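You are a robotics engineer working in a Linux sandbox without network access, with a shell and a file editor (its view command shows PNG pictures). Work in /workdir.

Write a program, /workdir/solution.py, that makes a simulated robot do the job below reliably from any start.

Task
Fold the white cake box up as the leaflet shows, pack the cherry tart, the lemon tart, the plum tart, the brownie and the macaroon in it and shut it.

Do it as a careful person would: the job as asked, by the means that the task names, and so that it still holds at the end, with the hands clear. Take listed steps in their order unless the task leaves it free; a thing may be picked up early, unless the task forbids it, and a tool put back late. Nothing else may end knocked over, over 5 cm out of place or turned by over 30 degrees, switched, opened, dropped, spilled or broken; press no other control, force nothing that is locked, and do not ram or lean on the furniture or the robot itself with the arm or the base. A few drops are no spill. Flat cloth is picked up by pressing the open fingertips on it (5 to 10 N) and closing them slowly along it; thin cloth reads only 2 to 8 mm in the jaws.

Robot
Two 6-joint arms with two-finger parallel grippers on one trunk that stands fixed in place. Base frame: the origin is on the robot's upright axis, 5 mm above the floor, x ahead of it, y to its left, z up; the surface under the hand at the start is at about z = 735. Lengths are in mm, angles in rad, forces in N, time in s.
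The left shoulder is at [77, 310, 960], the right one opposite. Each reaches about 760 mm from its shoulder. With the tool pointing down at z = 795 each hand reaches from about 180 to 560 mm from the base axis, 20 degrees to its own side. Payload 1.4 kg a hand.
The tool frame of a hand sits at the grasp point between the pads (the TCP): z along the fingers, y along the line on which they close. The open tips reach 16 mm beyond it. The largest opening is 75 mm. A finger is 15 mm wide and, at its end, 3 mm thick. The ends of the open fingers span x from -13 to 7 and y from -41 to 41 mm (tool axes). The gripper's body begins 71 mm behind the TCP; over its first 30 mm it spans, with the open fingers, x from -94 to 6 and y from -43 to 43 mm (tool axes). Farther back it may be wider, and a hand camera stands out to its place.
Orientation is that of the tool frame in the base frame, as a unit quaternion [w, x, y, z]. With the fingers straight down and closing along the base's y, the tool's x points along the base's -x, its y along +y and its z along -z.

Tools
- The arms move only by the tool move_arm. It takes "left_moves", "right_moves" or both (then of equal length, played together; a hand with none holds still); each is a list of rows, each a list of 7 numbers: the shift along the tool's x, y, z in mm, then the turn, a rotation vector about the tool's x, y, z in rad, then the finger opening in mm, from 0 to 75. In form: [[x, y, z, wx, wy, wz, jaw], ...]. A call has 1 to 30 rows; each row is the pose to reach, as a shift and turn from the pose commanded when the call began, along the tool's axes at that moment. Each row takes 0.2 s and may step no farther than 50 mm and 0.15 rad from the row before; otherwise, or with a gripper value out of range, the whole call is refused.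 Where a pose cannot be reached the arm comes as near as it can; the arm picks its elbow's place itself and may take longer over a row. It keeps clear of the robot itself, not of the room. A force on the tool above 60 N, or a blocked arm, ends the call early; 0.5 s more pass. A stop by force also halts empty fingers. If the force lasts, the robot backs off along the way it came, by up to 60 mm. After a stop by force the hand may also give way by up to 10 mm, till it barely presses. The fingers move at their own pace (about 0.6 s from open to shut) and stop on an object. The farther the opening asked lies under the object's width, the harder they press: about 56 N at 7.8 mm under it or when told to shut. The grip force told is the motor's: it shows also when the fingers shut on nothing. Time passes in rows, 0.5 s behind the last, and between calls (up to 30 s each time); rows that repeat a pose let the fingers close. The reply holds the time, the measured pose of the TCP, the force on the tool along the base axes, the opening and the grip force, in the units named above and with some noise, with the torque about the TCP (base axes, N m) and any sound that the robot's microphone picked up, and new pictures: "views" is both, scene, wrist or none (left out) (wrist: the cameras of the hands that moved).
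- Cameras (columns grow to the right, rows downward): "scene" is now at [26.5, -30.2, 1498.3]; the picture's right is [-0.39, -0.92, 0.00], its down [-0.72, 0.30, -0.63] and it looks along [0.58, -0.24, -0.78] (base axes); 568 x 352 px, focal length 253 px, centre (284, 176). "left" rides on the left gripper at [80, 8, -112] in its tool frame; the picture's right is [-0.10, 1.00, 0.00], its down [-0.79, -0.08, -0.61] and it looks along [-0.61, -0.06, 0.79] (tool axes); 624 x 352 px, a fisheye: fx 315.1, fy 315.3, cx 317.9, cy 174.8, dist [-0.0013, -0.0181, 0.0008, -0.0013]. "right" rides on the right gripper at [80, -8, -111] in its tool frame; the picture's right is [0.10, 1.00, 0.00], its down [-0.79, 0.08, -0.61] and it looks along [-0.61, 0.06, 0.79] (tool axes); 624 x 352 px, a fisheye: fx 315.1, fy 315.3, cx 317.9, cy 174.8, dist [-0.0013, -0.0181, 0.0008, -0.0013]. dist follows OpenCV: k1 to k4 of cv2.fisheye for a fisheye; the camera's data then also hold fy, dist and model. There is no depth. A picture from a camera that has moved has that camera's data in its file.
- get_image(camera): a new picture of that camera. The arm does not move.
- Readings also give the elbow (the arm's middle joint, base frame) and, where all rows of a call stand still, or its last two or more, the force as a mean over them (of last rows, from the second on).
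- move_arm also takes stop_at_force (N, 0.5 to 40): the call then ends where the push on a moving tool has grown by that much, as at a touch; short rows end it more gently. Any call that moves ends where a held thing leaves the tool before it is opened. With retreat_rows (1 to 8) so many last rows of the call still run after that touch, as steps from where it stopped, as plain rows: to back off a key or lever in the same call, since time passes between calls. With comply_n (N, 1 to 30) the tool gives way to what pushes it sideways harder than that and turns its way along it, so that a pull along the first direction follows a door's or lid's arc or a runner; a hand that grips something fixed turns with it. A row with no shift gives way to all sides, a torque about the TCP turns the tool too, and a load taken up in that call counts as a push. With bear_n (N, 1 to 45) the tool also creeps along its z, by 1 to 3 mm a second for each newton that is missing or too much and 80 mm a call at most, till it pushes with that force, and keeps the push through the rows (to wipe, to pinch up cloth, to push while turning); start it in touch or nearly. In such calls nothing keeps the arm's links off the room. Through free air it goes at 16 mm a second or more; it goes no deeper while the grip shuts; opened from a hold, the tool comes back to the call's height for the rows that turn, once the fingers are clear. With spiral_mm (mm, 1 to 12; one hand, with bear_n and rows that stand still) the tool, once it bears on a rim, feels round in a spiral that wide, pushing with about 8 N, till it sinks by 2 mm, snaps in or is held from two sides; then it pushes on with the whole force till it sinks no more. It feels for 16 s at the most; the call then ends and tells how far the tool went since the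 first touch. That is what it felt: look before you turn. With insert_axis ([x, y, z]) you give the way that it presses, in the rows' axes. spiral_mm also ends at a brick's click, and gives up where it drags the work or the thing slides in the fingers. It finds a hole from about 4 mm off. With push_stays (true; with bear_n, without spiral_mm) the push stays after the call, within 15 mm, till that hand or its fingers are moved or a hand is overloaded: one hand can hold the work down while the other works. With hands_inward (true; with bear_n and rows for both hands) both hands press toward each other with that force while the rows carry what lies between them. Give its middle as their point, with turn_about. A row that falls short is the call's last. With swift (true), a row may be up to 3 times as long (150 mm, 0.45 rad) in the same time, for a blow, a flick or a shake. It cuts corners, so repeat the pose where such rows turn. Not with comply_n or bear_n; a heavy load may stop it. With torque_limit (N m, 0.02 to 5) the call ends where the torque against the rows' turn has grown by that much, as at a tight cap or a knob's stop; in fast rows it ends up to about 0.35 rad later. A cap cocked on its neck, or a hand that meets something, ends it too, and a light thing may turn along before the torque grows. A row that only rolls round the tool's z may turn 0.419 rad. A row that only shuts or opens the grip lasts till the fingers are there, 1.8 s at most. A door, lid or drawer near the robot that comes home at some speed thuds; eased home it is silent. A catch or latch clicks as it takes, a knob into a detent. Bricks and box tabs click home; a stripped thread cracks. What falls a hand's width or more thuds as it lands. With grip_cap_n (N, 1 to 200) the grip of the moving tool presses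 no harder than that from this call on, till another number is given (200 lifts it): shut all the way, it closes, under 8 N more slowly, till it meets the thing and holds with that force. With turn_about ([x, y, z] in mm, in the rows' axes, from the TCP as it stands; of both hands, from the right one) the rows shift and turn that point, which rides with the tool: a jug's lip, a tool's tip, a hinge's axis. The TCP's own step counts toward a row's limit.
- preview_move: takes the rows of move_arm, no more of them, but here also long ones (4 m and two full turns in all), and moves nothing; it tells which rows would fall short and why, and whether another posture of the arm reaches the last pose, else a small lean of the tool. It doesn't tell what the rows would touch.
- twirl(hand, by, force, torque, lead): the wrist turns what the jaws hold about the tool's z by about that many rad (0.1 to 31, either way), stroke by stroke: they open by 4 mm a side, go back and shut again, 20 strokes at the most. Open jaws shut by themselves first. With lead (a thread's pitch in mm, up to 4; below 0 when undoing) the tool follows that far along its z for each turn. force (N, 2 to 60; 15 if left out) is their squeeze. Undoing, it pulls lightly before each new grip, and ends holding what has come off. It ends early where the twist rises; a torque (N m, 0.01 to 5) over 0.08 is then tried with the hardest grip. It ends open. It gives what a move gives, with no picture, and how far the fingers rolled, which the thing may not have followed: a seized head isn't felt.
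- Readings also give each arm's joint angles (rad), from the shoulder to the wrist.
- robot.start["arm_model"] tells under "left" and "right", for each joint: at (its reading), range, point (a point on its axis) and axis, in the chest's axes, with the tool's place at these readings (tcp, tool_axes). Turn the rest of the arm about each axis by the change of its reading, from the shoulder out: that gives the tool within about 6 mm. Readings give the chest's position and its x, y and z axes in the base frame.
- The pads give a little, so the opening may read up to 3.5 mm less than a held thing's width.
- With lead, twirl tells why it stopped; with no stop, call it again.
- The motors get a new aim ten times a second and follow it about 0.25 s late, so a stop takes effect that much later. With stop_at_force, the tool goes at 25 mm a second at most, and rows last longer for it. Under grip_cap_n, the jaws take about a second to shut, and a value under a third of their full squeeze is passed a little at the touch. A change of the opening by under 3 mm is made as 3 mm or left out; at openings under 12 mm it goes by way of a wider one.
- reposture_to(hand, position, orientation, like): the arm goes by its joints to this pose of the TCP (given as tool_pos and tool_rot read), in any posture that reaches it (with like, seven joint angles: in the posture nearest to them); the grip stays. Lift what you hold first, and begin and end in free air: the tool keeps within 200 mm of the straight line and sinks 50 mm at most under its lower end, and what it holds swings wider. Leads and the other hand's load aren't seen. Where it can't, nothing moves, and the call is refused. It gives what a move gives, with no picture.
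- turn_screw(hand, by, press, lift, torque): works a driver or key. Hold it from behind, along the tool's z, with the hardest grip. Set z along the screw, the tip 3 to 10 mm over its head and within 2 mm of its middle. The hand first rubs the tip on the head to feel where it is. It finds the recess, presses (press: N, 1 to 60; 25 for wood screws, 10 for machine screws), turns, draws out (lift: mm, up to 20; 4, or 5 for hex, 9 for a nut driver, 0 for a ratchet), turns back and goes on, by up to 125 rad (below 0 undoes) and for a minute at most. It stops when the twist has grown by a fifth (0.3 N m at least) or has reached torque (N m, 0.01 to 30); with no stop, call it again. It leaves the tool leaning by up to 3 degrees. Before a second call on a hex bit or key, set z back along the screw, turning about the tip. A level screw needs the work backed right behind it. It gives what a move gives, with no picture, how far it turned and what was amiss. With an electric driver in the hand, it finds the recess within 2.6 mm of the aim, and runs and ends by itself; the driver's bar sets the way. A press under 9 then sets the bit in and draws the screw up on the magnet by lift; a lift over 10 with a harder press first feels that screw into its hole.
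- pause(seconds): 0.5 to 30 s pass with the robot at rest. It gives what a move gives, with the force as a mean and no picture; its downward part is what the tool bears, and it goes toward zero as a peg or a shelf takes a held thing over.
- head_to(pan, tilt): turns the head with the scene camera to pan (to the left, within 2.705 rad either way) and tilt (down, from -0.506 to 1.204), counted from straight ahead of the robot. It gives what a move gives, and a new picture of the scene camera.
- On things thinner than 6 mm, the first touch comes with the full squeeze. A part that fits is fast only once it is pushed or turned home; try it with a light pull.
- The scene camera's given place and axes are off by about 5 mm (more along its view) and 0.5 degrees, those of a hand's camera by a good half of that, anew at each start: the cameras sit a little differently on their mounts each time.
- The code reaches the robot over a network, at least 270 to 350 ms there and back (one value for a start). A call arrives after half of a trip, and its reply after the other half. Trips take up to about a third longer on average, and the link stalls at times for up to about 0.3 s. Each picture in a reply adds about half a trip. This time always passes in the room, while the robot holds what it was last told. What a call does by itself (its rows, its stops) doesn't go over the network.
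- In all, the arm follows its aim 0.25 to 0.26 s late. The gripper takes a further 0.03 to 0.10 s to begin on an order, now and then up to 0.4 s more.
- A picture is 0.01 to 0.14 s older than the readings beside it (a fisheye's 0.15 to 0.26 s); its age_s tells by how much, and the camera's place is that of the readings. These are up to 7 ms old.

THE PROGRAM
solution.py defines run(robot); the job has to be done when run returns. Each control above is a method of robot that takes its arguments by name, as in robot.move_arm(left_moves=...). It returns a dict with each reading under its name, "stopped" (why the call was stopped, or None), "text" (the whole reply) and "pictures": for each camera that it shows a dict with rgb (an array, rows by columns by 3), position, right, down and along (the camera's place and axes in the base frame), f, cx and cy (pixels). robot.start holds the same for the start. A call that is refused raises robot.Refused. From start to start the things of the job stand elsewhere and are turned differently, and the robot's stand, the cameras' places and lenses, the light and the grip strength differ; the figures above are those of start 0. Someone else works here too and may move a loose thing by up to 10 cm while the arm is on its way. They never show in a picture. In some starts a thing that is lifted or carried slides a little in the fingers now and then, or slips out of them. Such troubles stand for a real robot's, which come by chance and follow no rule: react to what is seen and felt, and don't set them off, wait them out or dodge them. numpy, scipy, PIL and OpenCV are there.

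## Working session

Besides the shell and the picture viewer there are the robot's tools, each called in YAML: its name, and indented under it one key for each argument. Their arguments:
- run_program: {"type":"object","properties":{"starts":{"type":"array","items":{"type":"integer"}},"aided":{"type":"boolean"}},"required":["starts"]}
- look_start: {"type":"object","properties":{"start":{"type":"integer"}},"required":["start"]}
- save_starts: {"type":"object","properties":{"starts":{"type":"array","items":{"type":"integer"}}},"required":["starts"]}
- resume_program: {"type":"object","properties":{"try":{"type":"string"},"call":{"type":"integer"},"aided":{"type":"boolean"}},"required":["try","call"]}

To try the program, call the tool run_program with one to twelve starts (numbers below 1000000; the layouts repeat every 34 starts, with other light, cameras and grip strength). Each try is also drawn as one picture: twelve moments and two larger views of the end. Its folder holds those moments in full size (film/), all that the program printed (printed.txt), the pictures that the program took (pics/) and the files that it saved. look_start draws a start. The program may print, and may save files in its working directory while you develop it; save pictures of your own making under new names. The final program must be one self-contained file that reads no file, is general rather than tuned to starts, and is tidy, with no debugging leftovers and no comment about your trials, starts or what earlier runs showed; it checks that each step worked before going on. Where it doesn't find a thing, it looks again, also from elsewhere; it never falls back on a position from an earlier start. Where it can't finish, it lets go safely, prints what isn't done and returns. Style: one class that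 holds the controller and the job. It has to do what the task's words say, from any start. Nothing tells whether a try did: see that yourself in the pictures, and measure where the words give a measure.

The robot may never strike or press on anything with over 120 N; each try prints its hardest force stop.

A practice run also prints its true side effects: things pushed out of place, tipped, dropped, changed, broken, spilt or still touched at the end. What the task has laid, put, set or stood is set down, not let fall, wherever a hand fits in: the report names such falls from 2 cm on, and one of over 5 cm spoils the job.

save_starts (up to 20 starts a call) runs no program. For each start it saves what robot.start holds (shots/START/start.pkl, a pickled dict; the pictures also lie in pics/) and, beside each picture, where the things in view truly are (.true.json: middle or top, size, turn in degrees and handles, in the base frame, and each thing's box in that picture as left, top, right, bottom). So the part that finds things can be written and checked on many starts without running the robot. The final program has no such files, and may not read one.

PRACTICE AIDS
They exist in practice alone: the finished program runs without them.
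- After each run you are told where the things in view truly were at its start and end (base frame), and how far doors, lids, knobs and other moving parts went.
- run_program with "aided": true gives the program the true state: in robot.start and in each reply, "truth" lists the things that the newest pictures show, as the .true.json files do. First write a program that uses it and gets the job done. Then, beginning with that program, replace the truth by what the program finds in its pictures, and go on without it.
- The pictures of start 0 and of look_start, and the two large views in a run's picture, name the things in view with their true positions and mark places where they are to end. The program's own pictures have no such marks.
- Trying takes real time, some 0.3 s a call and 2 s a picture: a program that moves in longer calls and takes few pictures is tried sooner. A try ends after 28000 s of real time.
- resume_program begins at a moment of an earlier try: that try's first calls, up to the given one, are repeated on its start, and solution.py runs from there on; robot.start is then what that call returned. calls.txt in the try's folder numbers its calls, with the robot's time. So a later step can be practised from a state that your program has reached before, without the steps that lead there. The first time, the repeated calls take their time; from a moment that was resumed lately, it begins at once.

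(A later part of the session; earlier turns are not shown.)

View /tmp/a.png

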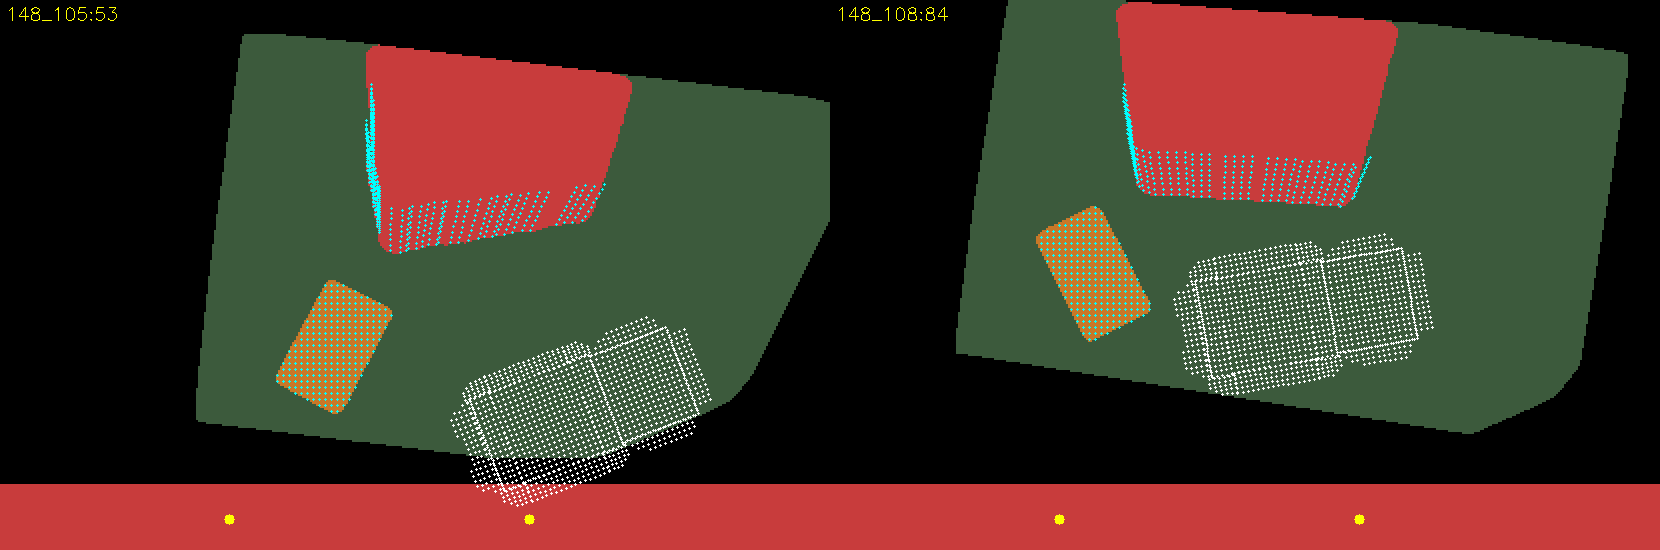

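```bash
cd /workdir/dev; python3 - <<'E'
from ed import sub
t=open('p1_arm.py').read(); a=t.index("    def travel(self"); b=t.index("    @staticmethod\n    def downward")
open('p1_arm.py','w').write(t[:a]+'''    def travel(self, hand, target, jaw, **options):
        """Takes a hand to a pose in free air. After a stop, which shifts the arm's command, that is set anew there."""
        ways = self.route(hand, target, jaw)
        if hand in self.adrift:
            self.move(**{hand: ways})
            tool, ways = self.forward(hand, self.aim[hand])[0], ways[-1:]
            self.call('reposture_to', hand=hand, position=tool[:3, 3].tolist(), like=np.insert(self.aim[hand], 2, 0).tolist(),
                      orientation=np.roll(Rotation.from_matrix(tool[:3, :3]).as_quat(), 1).tolist())
            self.adrift.remove(hand)
        return self.move(**{hand: ways}, **options)

    def park(self, *hands):
        for hand in hands:
            if hand in self.adrift or np.abs(gap(self.goal[hand].pose, PARKED[hand].pose)).max() > .01:
                self.travel(hand, PARKED[hand].pose, 75., grip=200)

'''+t[b:])
sub('p4_fold.py',"""        if np.linalg.norm(gap(self.goal[stance.hand].pose, plan()[0].pose) * [1, 1, .3, 100, 100, 100]) > 25:
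""","""        off = np.linalg.norm(gap(self.goal[stance.hand].pose, plan()[0].pose) * [1, 1, .3, 100, 100, 100])
        if off > 25 or stance.hand in self.adrift:
""")
E
grep -n "travel(" p*_*.py | cut -c1-150
cat > e_dr.py <<'E'
def exp(s):
    old=s.move
    def move(*a,**k):
        if [f.name for f in traceback.extract_stack()][-2]=='draw':
            h='right' if 'right' in k else 'left'; ways=k.pop(h); k['views']='scene'
            for part in (ways[:4],ways[4:5],ways[5:6],ways[6:7]):
                r=old(**{h:part},**k); s.say(apply(s.tool(h),TIP),apply(s.goal[h].pose,TIP),r[h+'_ft_force'],s.truth['white cake box']['centre'])
            k['views']='both'; return old(**{h:ways[7:]},**k)
        return old(*a,**k)
    s.move=move
    s.drag(s.steps()[0])
E
./mk.sh dev/e_dr.py runs/148_start108 7
```

```text
p1_arm.py:293:    def travel(self, hand, target, jaw, **options):
p1_arm.py:307:                self.travel(hand, PARKED[hand].pose, 75., grip=200)
p3_survey.py:14:            reply = self.travel(hand, vantage, 75., hold=2, views='both')
p4_fold.py:38:            self.see(self.travel(hand, way.pose, way.jaw, hold=2, views=views, grip=200))
p4_fold.py:323:        self.see(self.travel(roller.hand, above.pose, above.jaw, hold=2, views='both'), 'top')
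p8_job.py:40:                return self.see(self.travel(hand, self.vantage(hand, self.x[:3], 290), 75., hold=2, views='both'), *creases)
```

resume_program:
  try: "148_start108"
  call: 7
  aided: true

```text
start 108: the program ran to its end; ended at 63 s after 7 calls; force stops 0; side effects: none; picture: runs/154_start108/film.png
truly, at the start (base frame, mm): white cake box middle [469.0, -120.0, 745.0], turned -170.0 degrees; cherry tart middle [451.0, 229.0, 767.0], turned -153.0 degrees; white cake box inside top [469.0, -121.0, 747.0], turned -170.0 degrees; lemon tart middle [523.0, 265.0, 767.0], turned -116.0 degrees; plum tart middle [595.0, 300.0, 767.0], turned -79.0 degrees; brownie middle [516.0, 178.0, 768.0], turned -145.0 degrees; macaroon middle [597.0, 218.0, 768.0], turned -153.0 degrees; white cake box right front ear middle [335.0, -33.0, 745.0], turned to 0.0 degrees (shut 90.0, open 0.0); white cake box right side middle [354.0, -140.0, 745.0], turned to 0.0 degrees (shut 90.0, open 0.0); white cake box wall top middle [446.0, 9.0, 745.0], turned to -0.0 degrees (shut 90.0, open 0.0); white cake box front wall middle [450.0, -14.0, 745.0], turned to -0.0 degrees (shut 90.0, open 0.0); white cake box inner wall middle [442.0, 32.0, 745.0], turned to 0.0 degrees (shut 90.0, open 0.0); white cake box right back ear middle [373.0, -245.0, 745.0], turned to 0.0 degrees (shut 90.0, open 0.0); white cake box back wall middle [488.0, -225.0, 745.0], turned to -0.0 degrees (shut 90.0, open 0.0); white cake box left front ear middle [565.0, 8.0, 745.0], turned to 0.0 degrees (shut 90.0, open 0.0); white cake box left side middle [584.0, -99.0, 745.0], turned to 0.0 degrees (shut 90.0, open 0.0)
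truly, at the end (base frame, mm): white cake box middle [463.0, -117.0, 746.0], turned -170.0 degrees; cherry tart middle [451.0, 229.0, 767.0], turned -153.0 degrees; white cake box inside top [464.0, -119.0, 747.0], turned -170.0 degrees; lemon tart middle [523.0, 265.0, 767.0], turned -116.0 degrees; plum tart middle [595.0, 300.0, 767.0], turned -79.0 degrees; brownie middle [516.0, 178.0, 768.0], turned -145.0 degrees; macaroon middle [597.0, 218.0, 768.0], turned -153.0 degrees; white cake box back wall middle [482.0, -222.0, 746.0], turned to 0.0 degrees (shut 90.0, open 0.0); white cake box right side middle [348.0, -137.0, 746.0], turned to 0.0 degrees (shut 90.0, open 0.0); white cake box right back ear middle [367.0, -242.0, 746.0], turned to 0.0 degrees (shut 90.0, open 0.0); white cake box front wall middle [445.0, -11.0, 746.0], turned to 0.1 degrees (shut 90.0, open 0.0); white cake box left side middle [579.0, -96.0, 746.0], turned to 0.1 degrees (shut 90.0, open 0.0); white cake box left back ear middle [597.0, -201.0, 746.0], turned to 0.1 degrees (shut 90.0, open 0.0); white cake box right front ear middle [329.0, -30.0, 746.0], turned to 0.0 degrees (shut 90.0, open 0.0); white cake box lid middle [500.0, -323.0, 746.0], turned to -0.0 degrees (shut 90.0, open 0.0); white cake box wall top middle [440.0, 12.0, 746.0], turned to -0.0 degrees (shut 90.0, open 0.0)
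truly, parts that move: white cake box right front ear turns from 90 (shut) to 0 (open) degrees: 0 at the start, 0 to 0 on the way, 0 at the end; white cake box right side turns from 90 (shut) to 0 (open) degrees: 0 at the start, 0 to 0 on the way, 0 at the end; white cake box wall top turns from 90 (shut) to 0 (open) degrees: -0 at the start, -0 to -0 on the way, -0 at the end; white cake box front wall turns from 90 (shut) to 0 (open) degrees: -0 at the start, -0 to 0.1 on the way, 0.1 at the end; white cake box inner wall turns from 90 (shut) to 0 (open) degrees: 0 at the start, 0 to 0 on the way, 0 at the end; white cake box right back ear turns from 90 (shut) to 0 (open) degrees: 0 at the start, 0 to 0 on the way, 0 at the end; white cake box back wall turns from 90 (shut) to 0 (open) degrees: -0 at the start, -0 to -0 on the way, 0 at the end; white cake box left front ear turns from 90 (shut) to 0 (open) degrees: 0 at the start, 0 to 0 on the way, 0 at the end
```

```bash
cd /workdir/dev; W=200 ./nt.sh 154_108; ./mk.sh
```

```text
 10 [482.9 -176.2 748.9] [486.8 -176.1 749.9] [0.9, 1.0, 12.2] [469.0, -120.0, 745.0]
 11 [479.3 -174.2 748.4] [486.8 -176.1 749.9] [3.5, -1.1, 15.1] [469.0, -120.0, 745.0]
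 12 [452. -160. 748.5] [447.8 -156.6 749.9] [2.9, -3.7, 11.8] [464.0, -117.0, 745.0]
 13 [453.8 -159.6 748.8] [447.8 -156.6 749.9] [-0.2, -2.6, 10.6] [464.0, -117.0, 745.0]
 14 see 0.98 moved [33.2 -16.1 0.1] 
 14 DRAG [475.6 -117.1 190.6] -> [470.1 -113.7 190.6]
 14 END t 62 cpu 1
```

```bash
cd /workdir/dev; python3 - <<'E'
from ed import sub
sub('p5_plan.py',"""        if shift is not None:
            reply = self.draw(lambda: apply(self.box(), [[0, 60, CARD]]), shift, self.obstacles())
            self.x[PLACE] += shift
            self.loosen(20, 8)
            self.see(reply)
""","""        if shift is not None:
            self.draw_box(shift)
""")
sub('p5_plan.py',"""    def drag(self, step):
        \"\"\"Draws the box under a fingertip to a place near by where the step has room, if there is one.\"\"\"
""","""    def draw_box(self, shift):
        \"\"\"Draws the box along under a fingertip. If that slides on the card, it pushes the card by its edge instead.\"\"\"
        def on_card():
            return apply(self.box(), [[u, v, CARD] for v in (60, 140, -20) for u in (0, -60, 60)])

        def behind_edge():
            points = self.box_points()[:, :2]
            line = points.mean(0) - np.outer(range(0, 300, 2), unit(shift[:2]))
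            return np.insert(line[cdist(line, points).min(1) > 12][:1], 2, self.x[2], 1)

        start = self.x[PLACE]
        for spots, idle in ((on_card, 0), (behind_edge, 8)):
            if (self.x[PLACE] - start) @ shift < shift @ shift / 3:
                reply = self.draw(spots, shift + idle * unit(shift), self.obstacles())
                self.x[PLACE] += shift
                self.loosen(20, 8)
                self.see(reply)

    def drag(self, step):
        \"\"\"Draws the box to a place near by where the step has room, if there is one.\"\"\"
""")
sub('p5_plan.py',"('right', 'left'), (20, 35, 45)),","('right', 'left'), (20, 35, 45, 3)),")
E
cat > e_x.py <<'E'
def exp(s):
    FOLDS.update(top=(135,9,9),wing=(165,8,8),flap=(112,8,8),side=(163,8,8))
    all_=s.steps
    s.side_stance=lambda pick:(lambda n:(lambda p:(p[0],(n,p[1])))(s.flap_stance(n)))('sideR' if pick is max else 'sideL')
    s.steps=lambda:[st for i,st in enumerate(all_()) if i in (0,1,6,9,10,11)]
    s.attempt=lambda steps,old=s.attempt:old(steps[:1]) or True
    s.work()
E
sed -i 's/^TRIES = 4/TRIES = 4/' p0_head.py; cp e_x.py e_flat.py; (cat e_flat.py; echo "TRIES=1") > e_x.py; ./mk.sh dev/e_x.py
```

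```text
(no output)
```

run_program:
  starts: [108,50]
  aided: true

```text
start 108: the program ran to its end; ended at 623 s after 224 calls; force stops 0; side effects: none; picture: runs/155_start108/film.png
truly, at the start (base frame, mm): white cake box middle [469.0, -120.0, 745.0], turned -170.0 degrees; cherry tart middle [451.0, 229.0, 767.0], turned -153.0 degrees; white cake box inside top [469.0, -121.0, 747.0], turned -170.0 degrees; lemon tart middle [523.0, 265.0, 767.0], turned -116.0 degrees; plum tart middle [595.0, 300.0, 767.0], turned -79.0 degrees; brownie middle [516.0, 178.0, 768.0], turned -145.0 degrees; macaroon middle [597.0, 218.0, 768.0], turned -153.0 degrees; white cake box right front ear middle [335.0, -33.0, 745.0], turned to 0.0 degrees (shut 90.0, open 0.0); white cake box right side middle [354.0, -140.0, 745.0], turned to 0.0 degrees (shut 90.0, open 0.0); white cake box wall top middle [446.0, 9.0, 745.0], turned to -0.0 degrees (shut 90.0, open 0.0); white cake box front wall middle [450.0, -14.0, 745.0], turned to -0.0 degrees (shut 90.0, open 0.0); white cake box inner wall middle [442.0, 32.0, 745.0], turned to 0.0 degrees (shut 90.0, open 0.0); white cake box right back ear middle [373.0, -245.0, 745.0], turned to 0.0 degrees (shut 90.0, open 0.0); white cake box back wall middle [488.0, -225.0, 745.0], turned to -0.0 degrees (shut 90.0, open 0.0); white cake box left front ear middle [565.0, 8.0, 745.0], turned to 0.0 degrees (shut 90.0, open 0.0); white cake box left side middle [584.0, -99.0, 745.0], turned to 0.0 degrees (shut 90.0, open 0.0)
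truly, at the end (base frame, mm): white cake box middle [415.0, -142.0, 746.0], turned -170.0 degrees; cherry tart middle [451.0, 229.0, 767.0], turned -153.0 degrees; white cake box inside top [416.0, -143.0, 747.0], turned -170.0 degrees; lemon tart middle [523.0, 265.0, 767.0], turned -116.0 degrees; plum tart middle [595.0, 300.0, 767.0], turned -79.0 degrees; brownie middle [516.0, 178.0, 768.0], turned -145.0 degrees; macaroon middle [597.0, 218.0, 768.0], turned -153.0 degrees; white cake box right lid wing middle [348.0, -369.0, 750.0], turned to 16.3 degrees (shut 90.0, open 0.0); white cake box right back ear middle [320.0, -267.0, 749.0], turned to 0.0 degrees (shut 90.0, open 0.0); white cake box lid flap middle [470.0, -443.0, 748.0], turned to 7.4 degrees (shut 90.0, open 0.0); white cake box lid middle [453.0, -348.0, 745.0], turned to 0.1 degrees (shut 90.0, open 0.0); white cake box back wall middle [435.0, -247.0, 746.0], turned to -0.1 degrees (shut 90.0, open 0.0); white cake box right side middle [300.0, -163.0, 749.0], turned to 10.1 degrees (shut 90.0, open 0.0); white cake box left lid wing middle [559.0, -331.0, 746.0], turned to 0.2 degrees (shut 90.0, open 0.0)
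truly, parts that move: white cake box right front ear turns from 90 (shut) to 0 (open) degrees: 0 at the start, 0 to 0 on the way, -0 at the end; white cake box right side turns from 90 (shut) to 0 (open) degrees: 0 at the start, 0 to 31.3 on the way, 10.1 at the end; white cake box wall top turns from 90 (shut) to 0 (open) degrees: -0 at the start, -0 to 30.9 on the way, 9.8 at the end; white cake box front wall turns from 90 (shut) to 0 (open) degrees: -0 at the start, -0.1 to 0.2 on the way, 0 at the end; white cake box inner wall turns from 90 (shut) to 0 (open) degrees: 0 at the start, -0.2 to 21.7 on the way, 6 at the end; white cake box right back ear turns from 90 (shut) to 0 (open) degrees: 0 at the start, 0 to 0 on the way, 0 at the end; white cake box back wall turns from 90 (shut) to 0 (open) degrees: -0 at the start, -0.1 to -0 on the way, -0.1 at the end; white cake box left front ear turns from 90 (shut) to 0 (open) degrees: 0 at the start, 0 to 0.1 on the way, 0.1 at the end
The box is folded, packed and shut.

start 50: the program ran to its end; ended at 525 s after 178 calls; force stops 0; side effects: none; picture: runs/155_start50/film.png
truly, at the start (base frame, mm): white cake box middle [495.0, -22.0, 750.0], turned -178.0 degrees; cherry tart middle [531.0, 290.0, 771.0], turned -25.0 degrees; white cake box inside top [495.0, -24.0, 751.0], turned -178.0 degrees; lemon tart middle [459.0, 325.0, 771.0], turned 12.0 degrees; plum tart middle [388.0, 360.0, 771.0], turned 49.0 degrees; brownie middle [532.0, 373.0, 772.0], turned -17.0 degrees; macaroon middle [451.0, 412.0, 773.0], turned -25.0 degrees; white cake box right side middle [378.0, -26.0, 750.0], turned to 0.0 degrees (shut 90.0, open 0.0); white cake box right front ear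 middle [374.0, 83.0, 750.0], turned to 0.0 degrees (shut 90.0, open 0.0); white cake box right back ear middle [382.0, -133.0, 750.0], turned to 0.0 degrees (shut 90.0, open 0.0); white cake box front wall middle [491.0, 85.0, 750.0], turned to -0.0 degrees (shut 90.0, open 0.0); white cake box wall top middle [490.0, 109.0, 750.0], turned to -0.0 degrees (shut 90.0, open 0.0); white cake box inner wall middle [489.0, 132.0, 750.0], turned to 0.0 degrees (shut 90.0, open 0.0); cooling board middle [475.0, 359.0, 754.0], turned 65.0 degrees; white cake box back wall middle [499.0, -129.0, 750.0], turned to -0.0 degrees (shut 90.0, open 0.0); white cake box right lid wing middle [395.0, -238.0, 750.0], turned to 0.0 degrees (shut 90.0, open 0.0)
truly, at the end (base frame, mm): white cake box middle [386.0, 15.0, 750.0], turned -179.0 degrees; cherry tart middle [532.0, 291.0, 771.0], turned -25.0 degrees; white cake box inside top [386.0, 13.0, 752.0], turned -179.0 degrees; lemon tart middle [460.0, 325.0, 771.0], turned 12.0 degrees; plum tart middle [388.0, 360.0, 771.0], turned 49.0 degrees; brownie middle [532.0, 373.0, 772.0], turned -17.0 degrees; macaroon middle [451.0, 413.0, 773.0], turned -25.0 degrees; white cake box lid flap middle [392.0, -292.0, 752.0], turned to 6.3 degrees (shut 90.0, open 0.0); white cake box right lid wing middle [283.0, -200.0, 750.0], turned to 0.2 degrees (shut 90.0, open 0.0); cooling board middle [476.0, 359.0, 754.0], turned 65.0 degrees; white cake box lid middle [390.0, -195.0, 750.0], turned to 0.0 degrees (shut 90.0, open 0.0); white cake box inner wall middle [383.0, 169.0, 754.0], turned to -1.1 degrees (shut 90.0, open 0.0); white cake box right front ear middle [267.0, 121.0, 750.0], turned to 0.0 degrees (shut 90.0, open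 0.0); white cake box left lid wing middle [498.0, -195.0, 750.0], turned to 0.2 degrees (shut 90.0, open 0.0)
truly, parts that move: white cake box right side turns from 90 (shut) to 0 (open) degrees: 0 at the start, 0 to 0.1 on the way, 0 at the end; white cake box right front ear turns from 90 (shut) to 0 (open) degrees: 0 at the start, 0 to 0.1 on the way, 0 at the end; white cake box right back ear turns from 90 (shut) to 0 (open) degrees: 0 at the start, 0 to 0.1 on the way, 0.1 at the end; white cake box front wall turns from 90 (shut) to 0 (open) degrees: -0 at the start, -0.1 to 0.2 on the way, 0.1 at the end; white cake box wall top turns from 90 (shut) to 0 (open) degrees: -0 at the start, -0 to 30.6 on the way, 9.6 at the end; white cake box inner wall turns from 90 (shut) to 0 (open) degrees: 0 at the start, -1.2 to 14.1 on the way, -1.1 at the end; white cake box back wall turns from 90 (shut) to 0 (open) degrees: -0 at the start, -0.1 to -0 on the way, -0 at the end; white cake box right lid wing turns from 90 (shut) to 0 (open) degrees: 0 at the start, 0 to 0.2 on the way, 0.2 at the end
The box is folded, packed and shut.
```

```bash
cd /workdir/dev; python3 fl.py 155; grep -h "DRAG\|FAIL\|!!" ../runs/155*/notes.txt | cut -c1-130; ./mk.sh
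```

```text
108
sideR 12 r+1/25/22) ()w49g0>0 (-3.7)w48g0>0 (-3.7P39)w52g14>6 ()w49g9d-14>10
sideL 47 r+1/0/0) ()w48g0d13>-0 ()w49g0>0 ()w48g0>6 ()w57g7>14
top 84 r+1/0/0 (P24)w47g0>-0 (-3.7P24)w48g0>-0 (-3.7)w48g0>3 (-3.7P24)w48g0>15
wingR 118 r+1/0/0 ()w37g0>2 ()w37g0>2 ()w40g0>2 (P39)w37g0>8 (-3.7)w57g17d-12>15
wingL 160 r+1/0/0 ()w38g0d17>0 ()w38g0d15>-0 ()w38g0d17>0 ()w39g0d15>1 ()w40g0d17>0
flap 208 r-1/0/0 (-3.7)w41g0>1 (-3.7)w41g0>10
t50
sideR 11 r+1/50/22) ()w47g0d-13>0 ()w48g0d-17>0 (P33)w50g0>1 (P33)w48g0>0 (P33)w50g0d-13>1
sideL 59 l+1/-50/22) ()w50g0>0 ()w50g0>1 ()w49g0>1 (-4.4)w50g0d-12>3
top 92 l+1/0/22 (P24)w49g0>0 (P24)w49g2>18
wingL 119 r+1/0/0 ()w38g0d16>-1 ()w38g0d15>-1 (-3.7)w38g0d32>-1 (-3.7)w38g0d13>-0 ()w41g0d49>-0
flap 160 r-1/0/0 ()w41g0>1 ()w39g0>13
 12 DRAG [ 475.4 -117.1  190.6] -> [ 458.5 -113.8  188.5]
 47 DRAG [ 459.3 -112.6  188.4] -> [ 421.5 -137.8  191.5]
207 FAIL a flap springs back too far ['fold_flap:1229']
 11 DRAG [499.7 -30.3 181.3] -> [ 476.4 -140.3  180.6]
 55 FAIL a flap springs back too far ['<lambda>:2126', 'fold_flap:1229']
 59 DRAG [ 476.6 -134.3  180.7] -> [434.7  57.5 182.2]
 91 FAIL the left arm cannot reach a pose ['<lambda>:2126', 'fold_flap:1217', 'prise:2243', 'prise:1175', 'move:458', 'aims:437']
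116 DRAG [455.4  55.  181.3] -> [480.7  51.5 182.1]
116 FAIL the arms do not reach ['make_room:2251', 'make_room:1717']
119 DRAG [480.7  51.5 182.1] -> [426.9  14.2 181.6]
158 FAIL a flap springs back too far ['fold_flap:1229']
```

```bash
cd /workdir/dev; cat > e_var.py <<'E'
def trial(s,name,stance,P,dt,S,pinch,upto=14):
    h=stance.hand; L=LENGTH[name]
    above,((_,width,_),*_),at=s.approach(name,stance,90); F=inverse(s.crease(name))
    pr=partial(at,jaw=75,press=P,share=.5)
    s.move(**{h:[above,at(HEEL,75,10),at(HEEL,75,2)._replace(speed=30),pr(HEEL)]},speed=100)
    first=CakeBoxPacker.level_on(s,h,pr,s.crease(name)[:3,0])
    def state():
        r=s.reading; T=F@s.tool(h); w=r[h+'_gripper_width']; a,b=sorted(apply(T,TIP+[[0,w/2,0],[0,-w/2,0]])[:,1:].tolist())
        return dict(w=w,g=r[h+'_grasp_force'],dz=b[1]-a[1],out=b[0],F=(F[:3,:3]@r[h+'_ft_force'])[1:].round(),M=(F[:3,:3]@r[h+'_moment'])[0])
    jaw=width-at.args[2]+8; t0=first*75/width+dt
    s.move(**{h:[pr(t0,jaw=width,shove=S/2,share=.25)._replace(jaw=jaw)]},hold=5,grip=pinch); a=last=state(); tag='held'
    for t in np.arange(.7,upto+3,.9):
        s.move(**{h:[pr(t0+t,jaw=width,shove=S,share=0)._replace(jaw=jaw)]},slips=0); now=state()
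        if now['w']<jaw+2.5: tag='SLIP' if now['g']<3 else 'end'; break
        last=now
    reply=s.unbend(h,at,65); s.loosen(**{name:(0,4)}); CakeBoxPacker.see(s,reply,name,highest=25)
    s.say(name,short(stance),f"P{P} dt{dt} S{S} | lvl {first:.1f} w{a['w']:.0f} g{a['g']:.0f} M{a['M']:.1f} | {tag} a {np.degrees((last['dz']-a['dz'])/L):.0f} w{last['w']:.0f} g{last['g']:.0f} out {last['out']-L:.0f} F{last['F']} set {s.truth[name]['now']}")
def exp(s):
    s.park('left')
    for name,*v in TRIALS:
        if s.truth[name]['now']>2: continue
        room,stance=s.flap_stance(name)
        if room<0: s.say('no room',name); continue
        try: trial(s,name,stance,*v)
        except Trouble as t: s.say(name,v,str(t)[:120]); s.let_go(); s.look_again([name])
E
(cat e_var.py; echo "TRIALS=[('wingR',30,0,5,26),('wingR',30,-.7,5,26),('wingR',30,1.2,5,26),('wingR',30,0,9,26),('wingR',42,0,9,30),('wingR',52,0,11,34)]") > e_x.py; ./mk.sh dev/e_x.py runs/155_start50 11
```

```text
(no output)
```

resume_program:
  try: "155_start50"
  call: 11
  aided: true

```text
start 50: the program ran to its end; ended at 68 s after 0 calls; force stops 0; side effects: none; picture: runs/156_start50/film.png
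truly, at the start (base frame, mm): white cake box middle [495.0, -22.0, 750.0], turned -178.0 degrees; cherry tart middle [531.0, 290.0, 771.0], turned -25.0 degrees; white cake box inside top [495.0, -24.0, 751.0], turned -178.0 degrees; lemon tart middle [459.0, 325.0, 771.0], turned 12.0 degrees; plum tart middle [388.0, 360.0, 771.0], turned 49.0 degrees; brownie middle [532.0, 373.0, 772.0], turned -17.0 degrees; macaroon middle [451.0, 412.0, 773.0], turned -25.0 degrees; white cake box right side middle [378.0, -26.0, 750.0], turned to 0.0 degrees (shut 90.0, open 0.0); white cake box right front ear middle [374.0, 83.0, 750.0], turned to 0.0 degrees (shut 90.0, open 0.0); white cake box right back ear middle [382.0, -133.0, 750.0], turned to 0.0 degrees (shut 90.0, open 0.0); white cake box front wall middle [491.0, 85.0, 750.0], turned to -0.0 degrees (shut 90.0, open 0.0); white cake box wall top middle [490.0, 109.0, 750.0], turned to -0.0 degrees (shut 90.0, open 0.0); white cake box inner wall middle [489.0, 132.0, 750.0], turned to 0.0 degrees (shut 90.0, open 0.0); cooling board middle [475.0, 359.0, 754.0], turned 65.0 degrees; white cake box back wall middle [499.0, -129.0, 750.0], turned to -0.0 degrees (shut 90.0, open 0.0); white cake box right lid wing middle [395.0, -238.0, 750.0], turned to 0.0 degrees (shut 90.0, open 0.0)
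truly, at the end (base frame, mm): white cake box middle [475.0, -132.0, 750.0], turned -179.0 degrees; cherry tart middle [531.0, 290.0, 771.0], turned -25.0 degrees; white cake box inside top [475.0, -134.0, 752.0], turned -179.0 degrees; lemon tart middle [459.0, 325.0, 771.0], turned 12.0 degrees; plum tart middle [388.0, 360.0, 771.0], turned 49.0 degrees; brownie middle [532.0, 373.0, 772.0], turned -17.0 degrees; macaroon middle [451.0, 412.0, 773.0], turned -25.0 degrees; white cake box back wall middle [477.0, -239.0, 750.0], turned to -0.0 degrees (shut 90.0, open 0.0); white cake box left back ear middle [594.0, -236.0, 750.0], turned to 0.0 degrees (shut 90.0, open 0.0); white cake box right back ear middle [360.0, -241.0, 750.0], turned to 0.0 degrees (shut 90.0, open 0.0); white cake box left side middle [592.0, -129.0, 750.0], turned to 0.1 degrees (shut 90.0, open 0.0); white cake box right side middle [358.0, -134.0, 750.0], turned to 0.1 degrees (shut 90.0, open 0.0); white cake box lid middle [480.0, -341.0, 750.0], turned to 0.0 degrees (shut 90.0, open 0.0); white cake box front wall middle [473.0, -25.0, 750.0], turned to 0.2 degrees (shut 90.0, open 0.0); white cake box left lid wing middle [587.0, -341.0, 750.0], turned to 0.0 degrees (shut 90.0, open 0.0); white cake box right lid wing middle [372.0, -346.0, 750.0], turned to 0.0 degrees (shut 90.0, open 0.0)
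truly, parts that move: white cake box right side turns from 90 (shut) to 0 (open) degrees: 0 at the start, 0 to 0.1 on the way, 0.1 at the end; white cake box right front ear turns from 90 (shut) to 0 (open) degrees: 0 at the start, 0 to 0 on the way, 0 at the end; white cake box right back ear turns from 90 (shut) to 0 (open) degrees: 0 at the start, 0 to 0 on the way, 0 at the end; white cake box front wall turns from 90 (shut) to 0 (open) degrees: -0 at the start, -0 to 0.2 on the way, 0.2 at the end; white cake box wall top turns from 90 (shut) to 0 (open) degrees: -0 at the start, -0 to -0 on the way, -0 at the end; white cake box inner wall turns from 90 (shut) to 0 (open) degrees: 0 at the start, 0 to 0 on the way, 0 at the end; white cake box back wall turns from 90 (shut) to 0 (open) degrees: -0 at the start, -0 to -0 on the way, -0 at the end; white cake box right lid wing turns from 90 (shut) to 0 (open) degrees: 0 at the start, 0 to 0 on the way, 0 at the end
```

```bash
cd /workdir/dev; W=200 ./nt.sh 156_50; ./mk.sh
```

```text
 11 no room wingR
 11 no room wingR
 11 no room wingR
 11 no room wingR
 11 no room wingR
 11 no room wingR
 11 END t 67 cpu 1
```

```bash
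cd /workdir; ls; ls dev; wc -l dev/p*.py; ls runs | tail -5
```

```text
dev
pics
runs
shots
solution.py
start0
an1.py
an2.py
an3.py
an4.py
an5.py
an6.py
an7.py
an8.py
an_arms.py
base0.py
bx.py
cam.py
dbg.py
e_dent.py
e_dr.py
e_ear.py
e_flat.py
e_grip.py
e_l0.py
e_l1.py
e_mu.py
e_part.py
e_pr.py
e_roll.py
e_shut.py
e_sq.py
e_var.py
e_x.py
earsim.py
ed.py
en.py
er.py
exp.py
exp1.py
exp_arms.py
exp_click.py
exp_horn.py
exp_lift.py
exp_lift2.py
exp_pack.py
exp_roll.py
exp_shut.py
exp_stroke.py
exp_stroke2.py
exp_tuck.py
fake.py
fk.sh
fl.py
gr.py
gs.py
gv.py
jt.py
kin.py
lib.py
logs.py
lp.py
ls.py
ls2.py
mac.py
map.py
mk.sh
mont.py
mv.py
nt.sh
old
old_p1.txt
ortho.py
ov.py
p0_head.py
p1_arm.py
p2_see.py
p3_survey.py
p4_fold.py
p5_plan.py
p6_pack.py
p7_shut.py
p8_job.py
part.sh
pd.py
pd2.py
pd3.py
pr.py
pt.py
reach.py
rl.py
sk.py
sm.sh
sq.sh
st_bend.py
st_first.py
t_.py
t_col.py
t_drag.py
t_far.py
t_find.py
t_first.py
t_like.py
t_near.py
t_pack.py
t_roll.py
t_roll2.py
t_see.py
t_shut.py
t_tex.py
tab.py
tab2.py
tips.py
tk.py
tp.py
tr.py
truetip.py
vis.py
zoom.py
   319 dev/p0_head.py
   325 dev/p1_arm.py
   286 dev/p2_see.py
   109 dev/p3_survey.py
   478 dev/p4_fold.py
   201 dev/p5_plan.py
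   261 dev/p6_pack.py
   135 dev/p7_shut.py
    75 dev/p8_job.py
    20 dev/pd.py
    43 dev/pd2.py
    17 dev/pd3.py
    16 dev/pr.py
    12 dev/pt.py
  2297 total
153_start105
154_start108
155_start108
155_start50
156_start50
```

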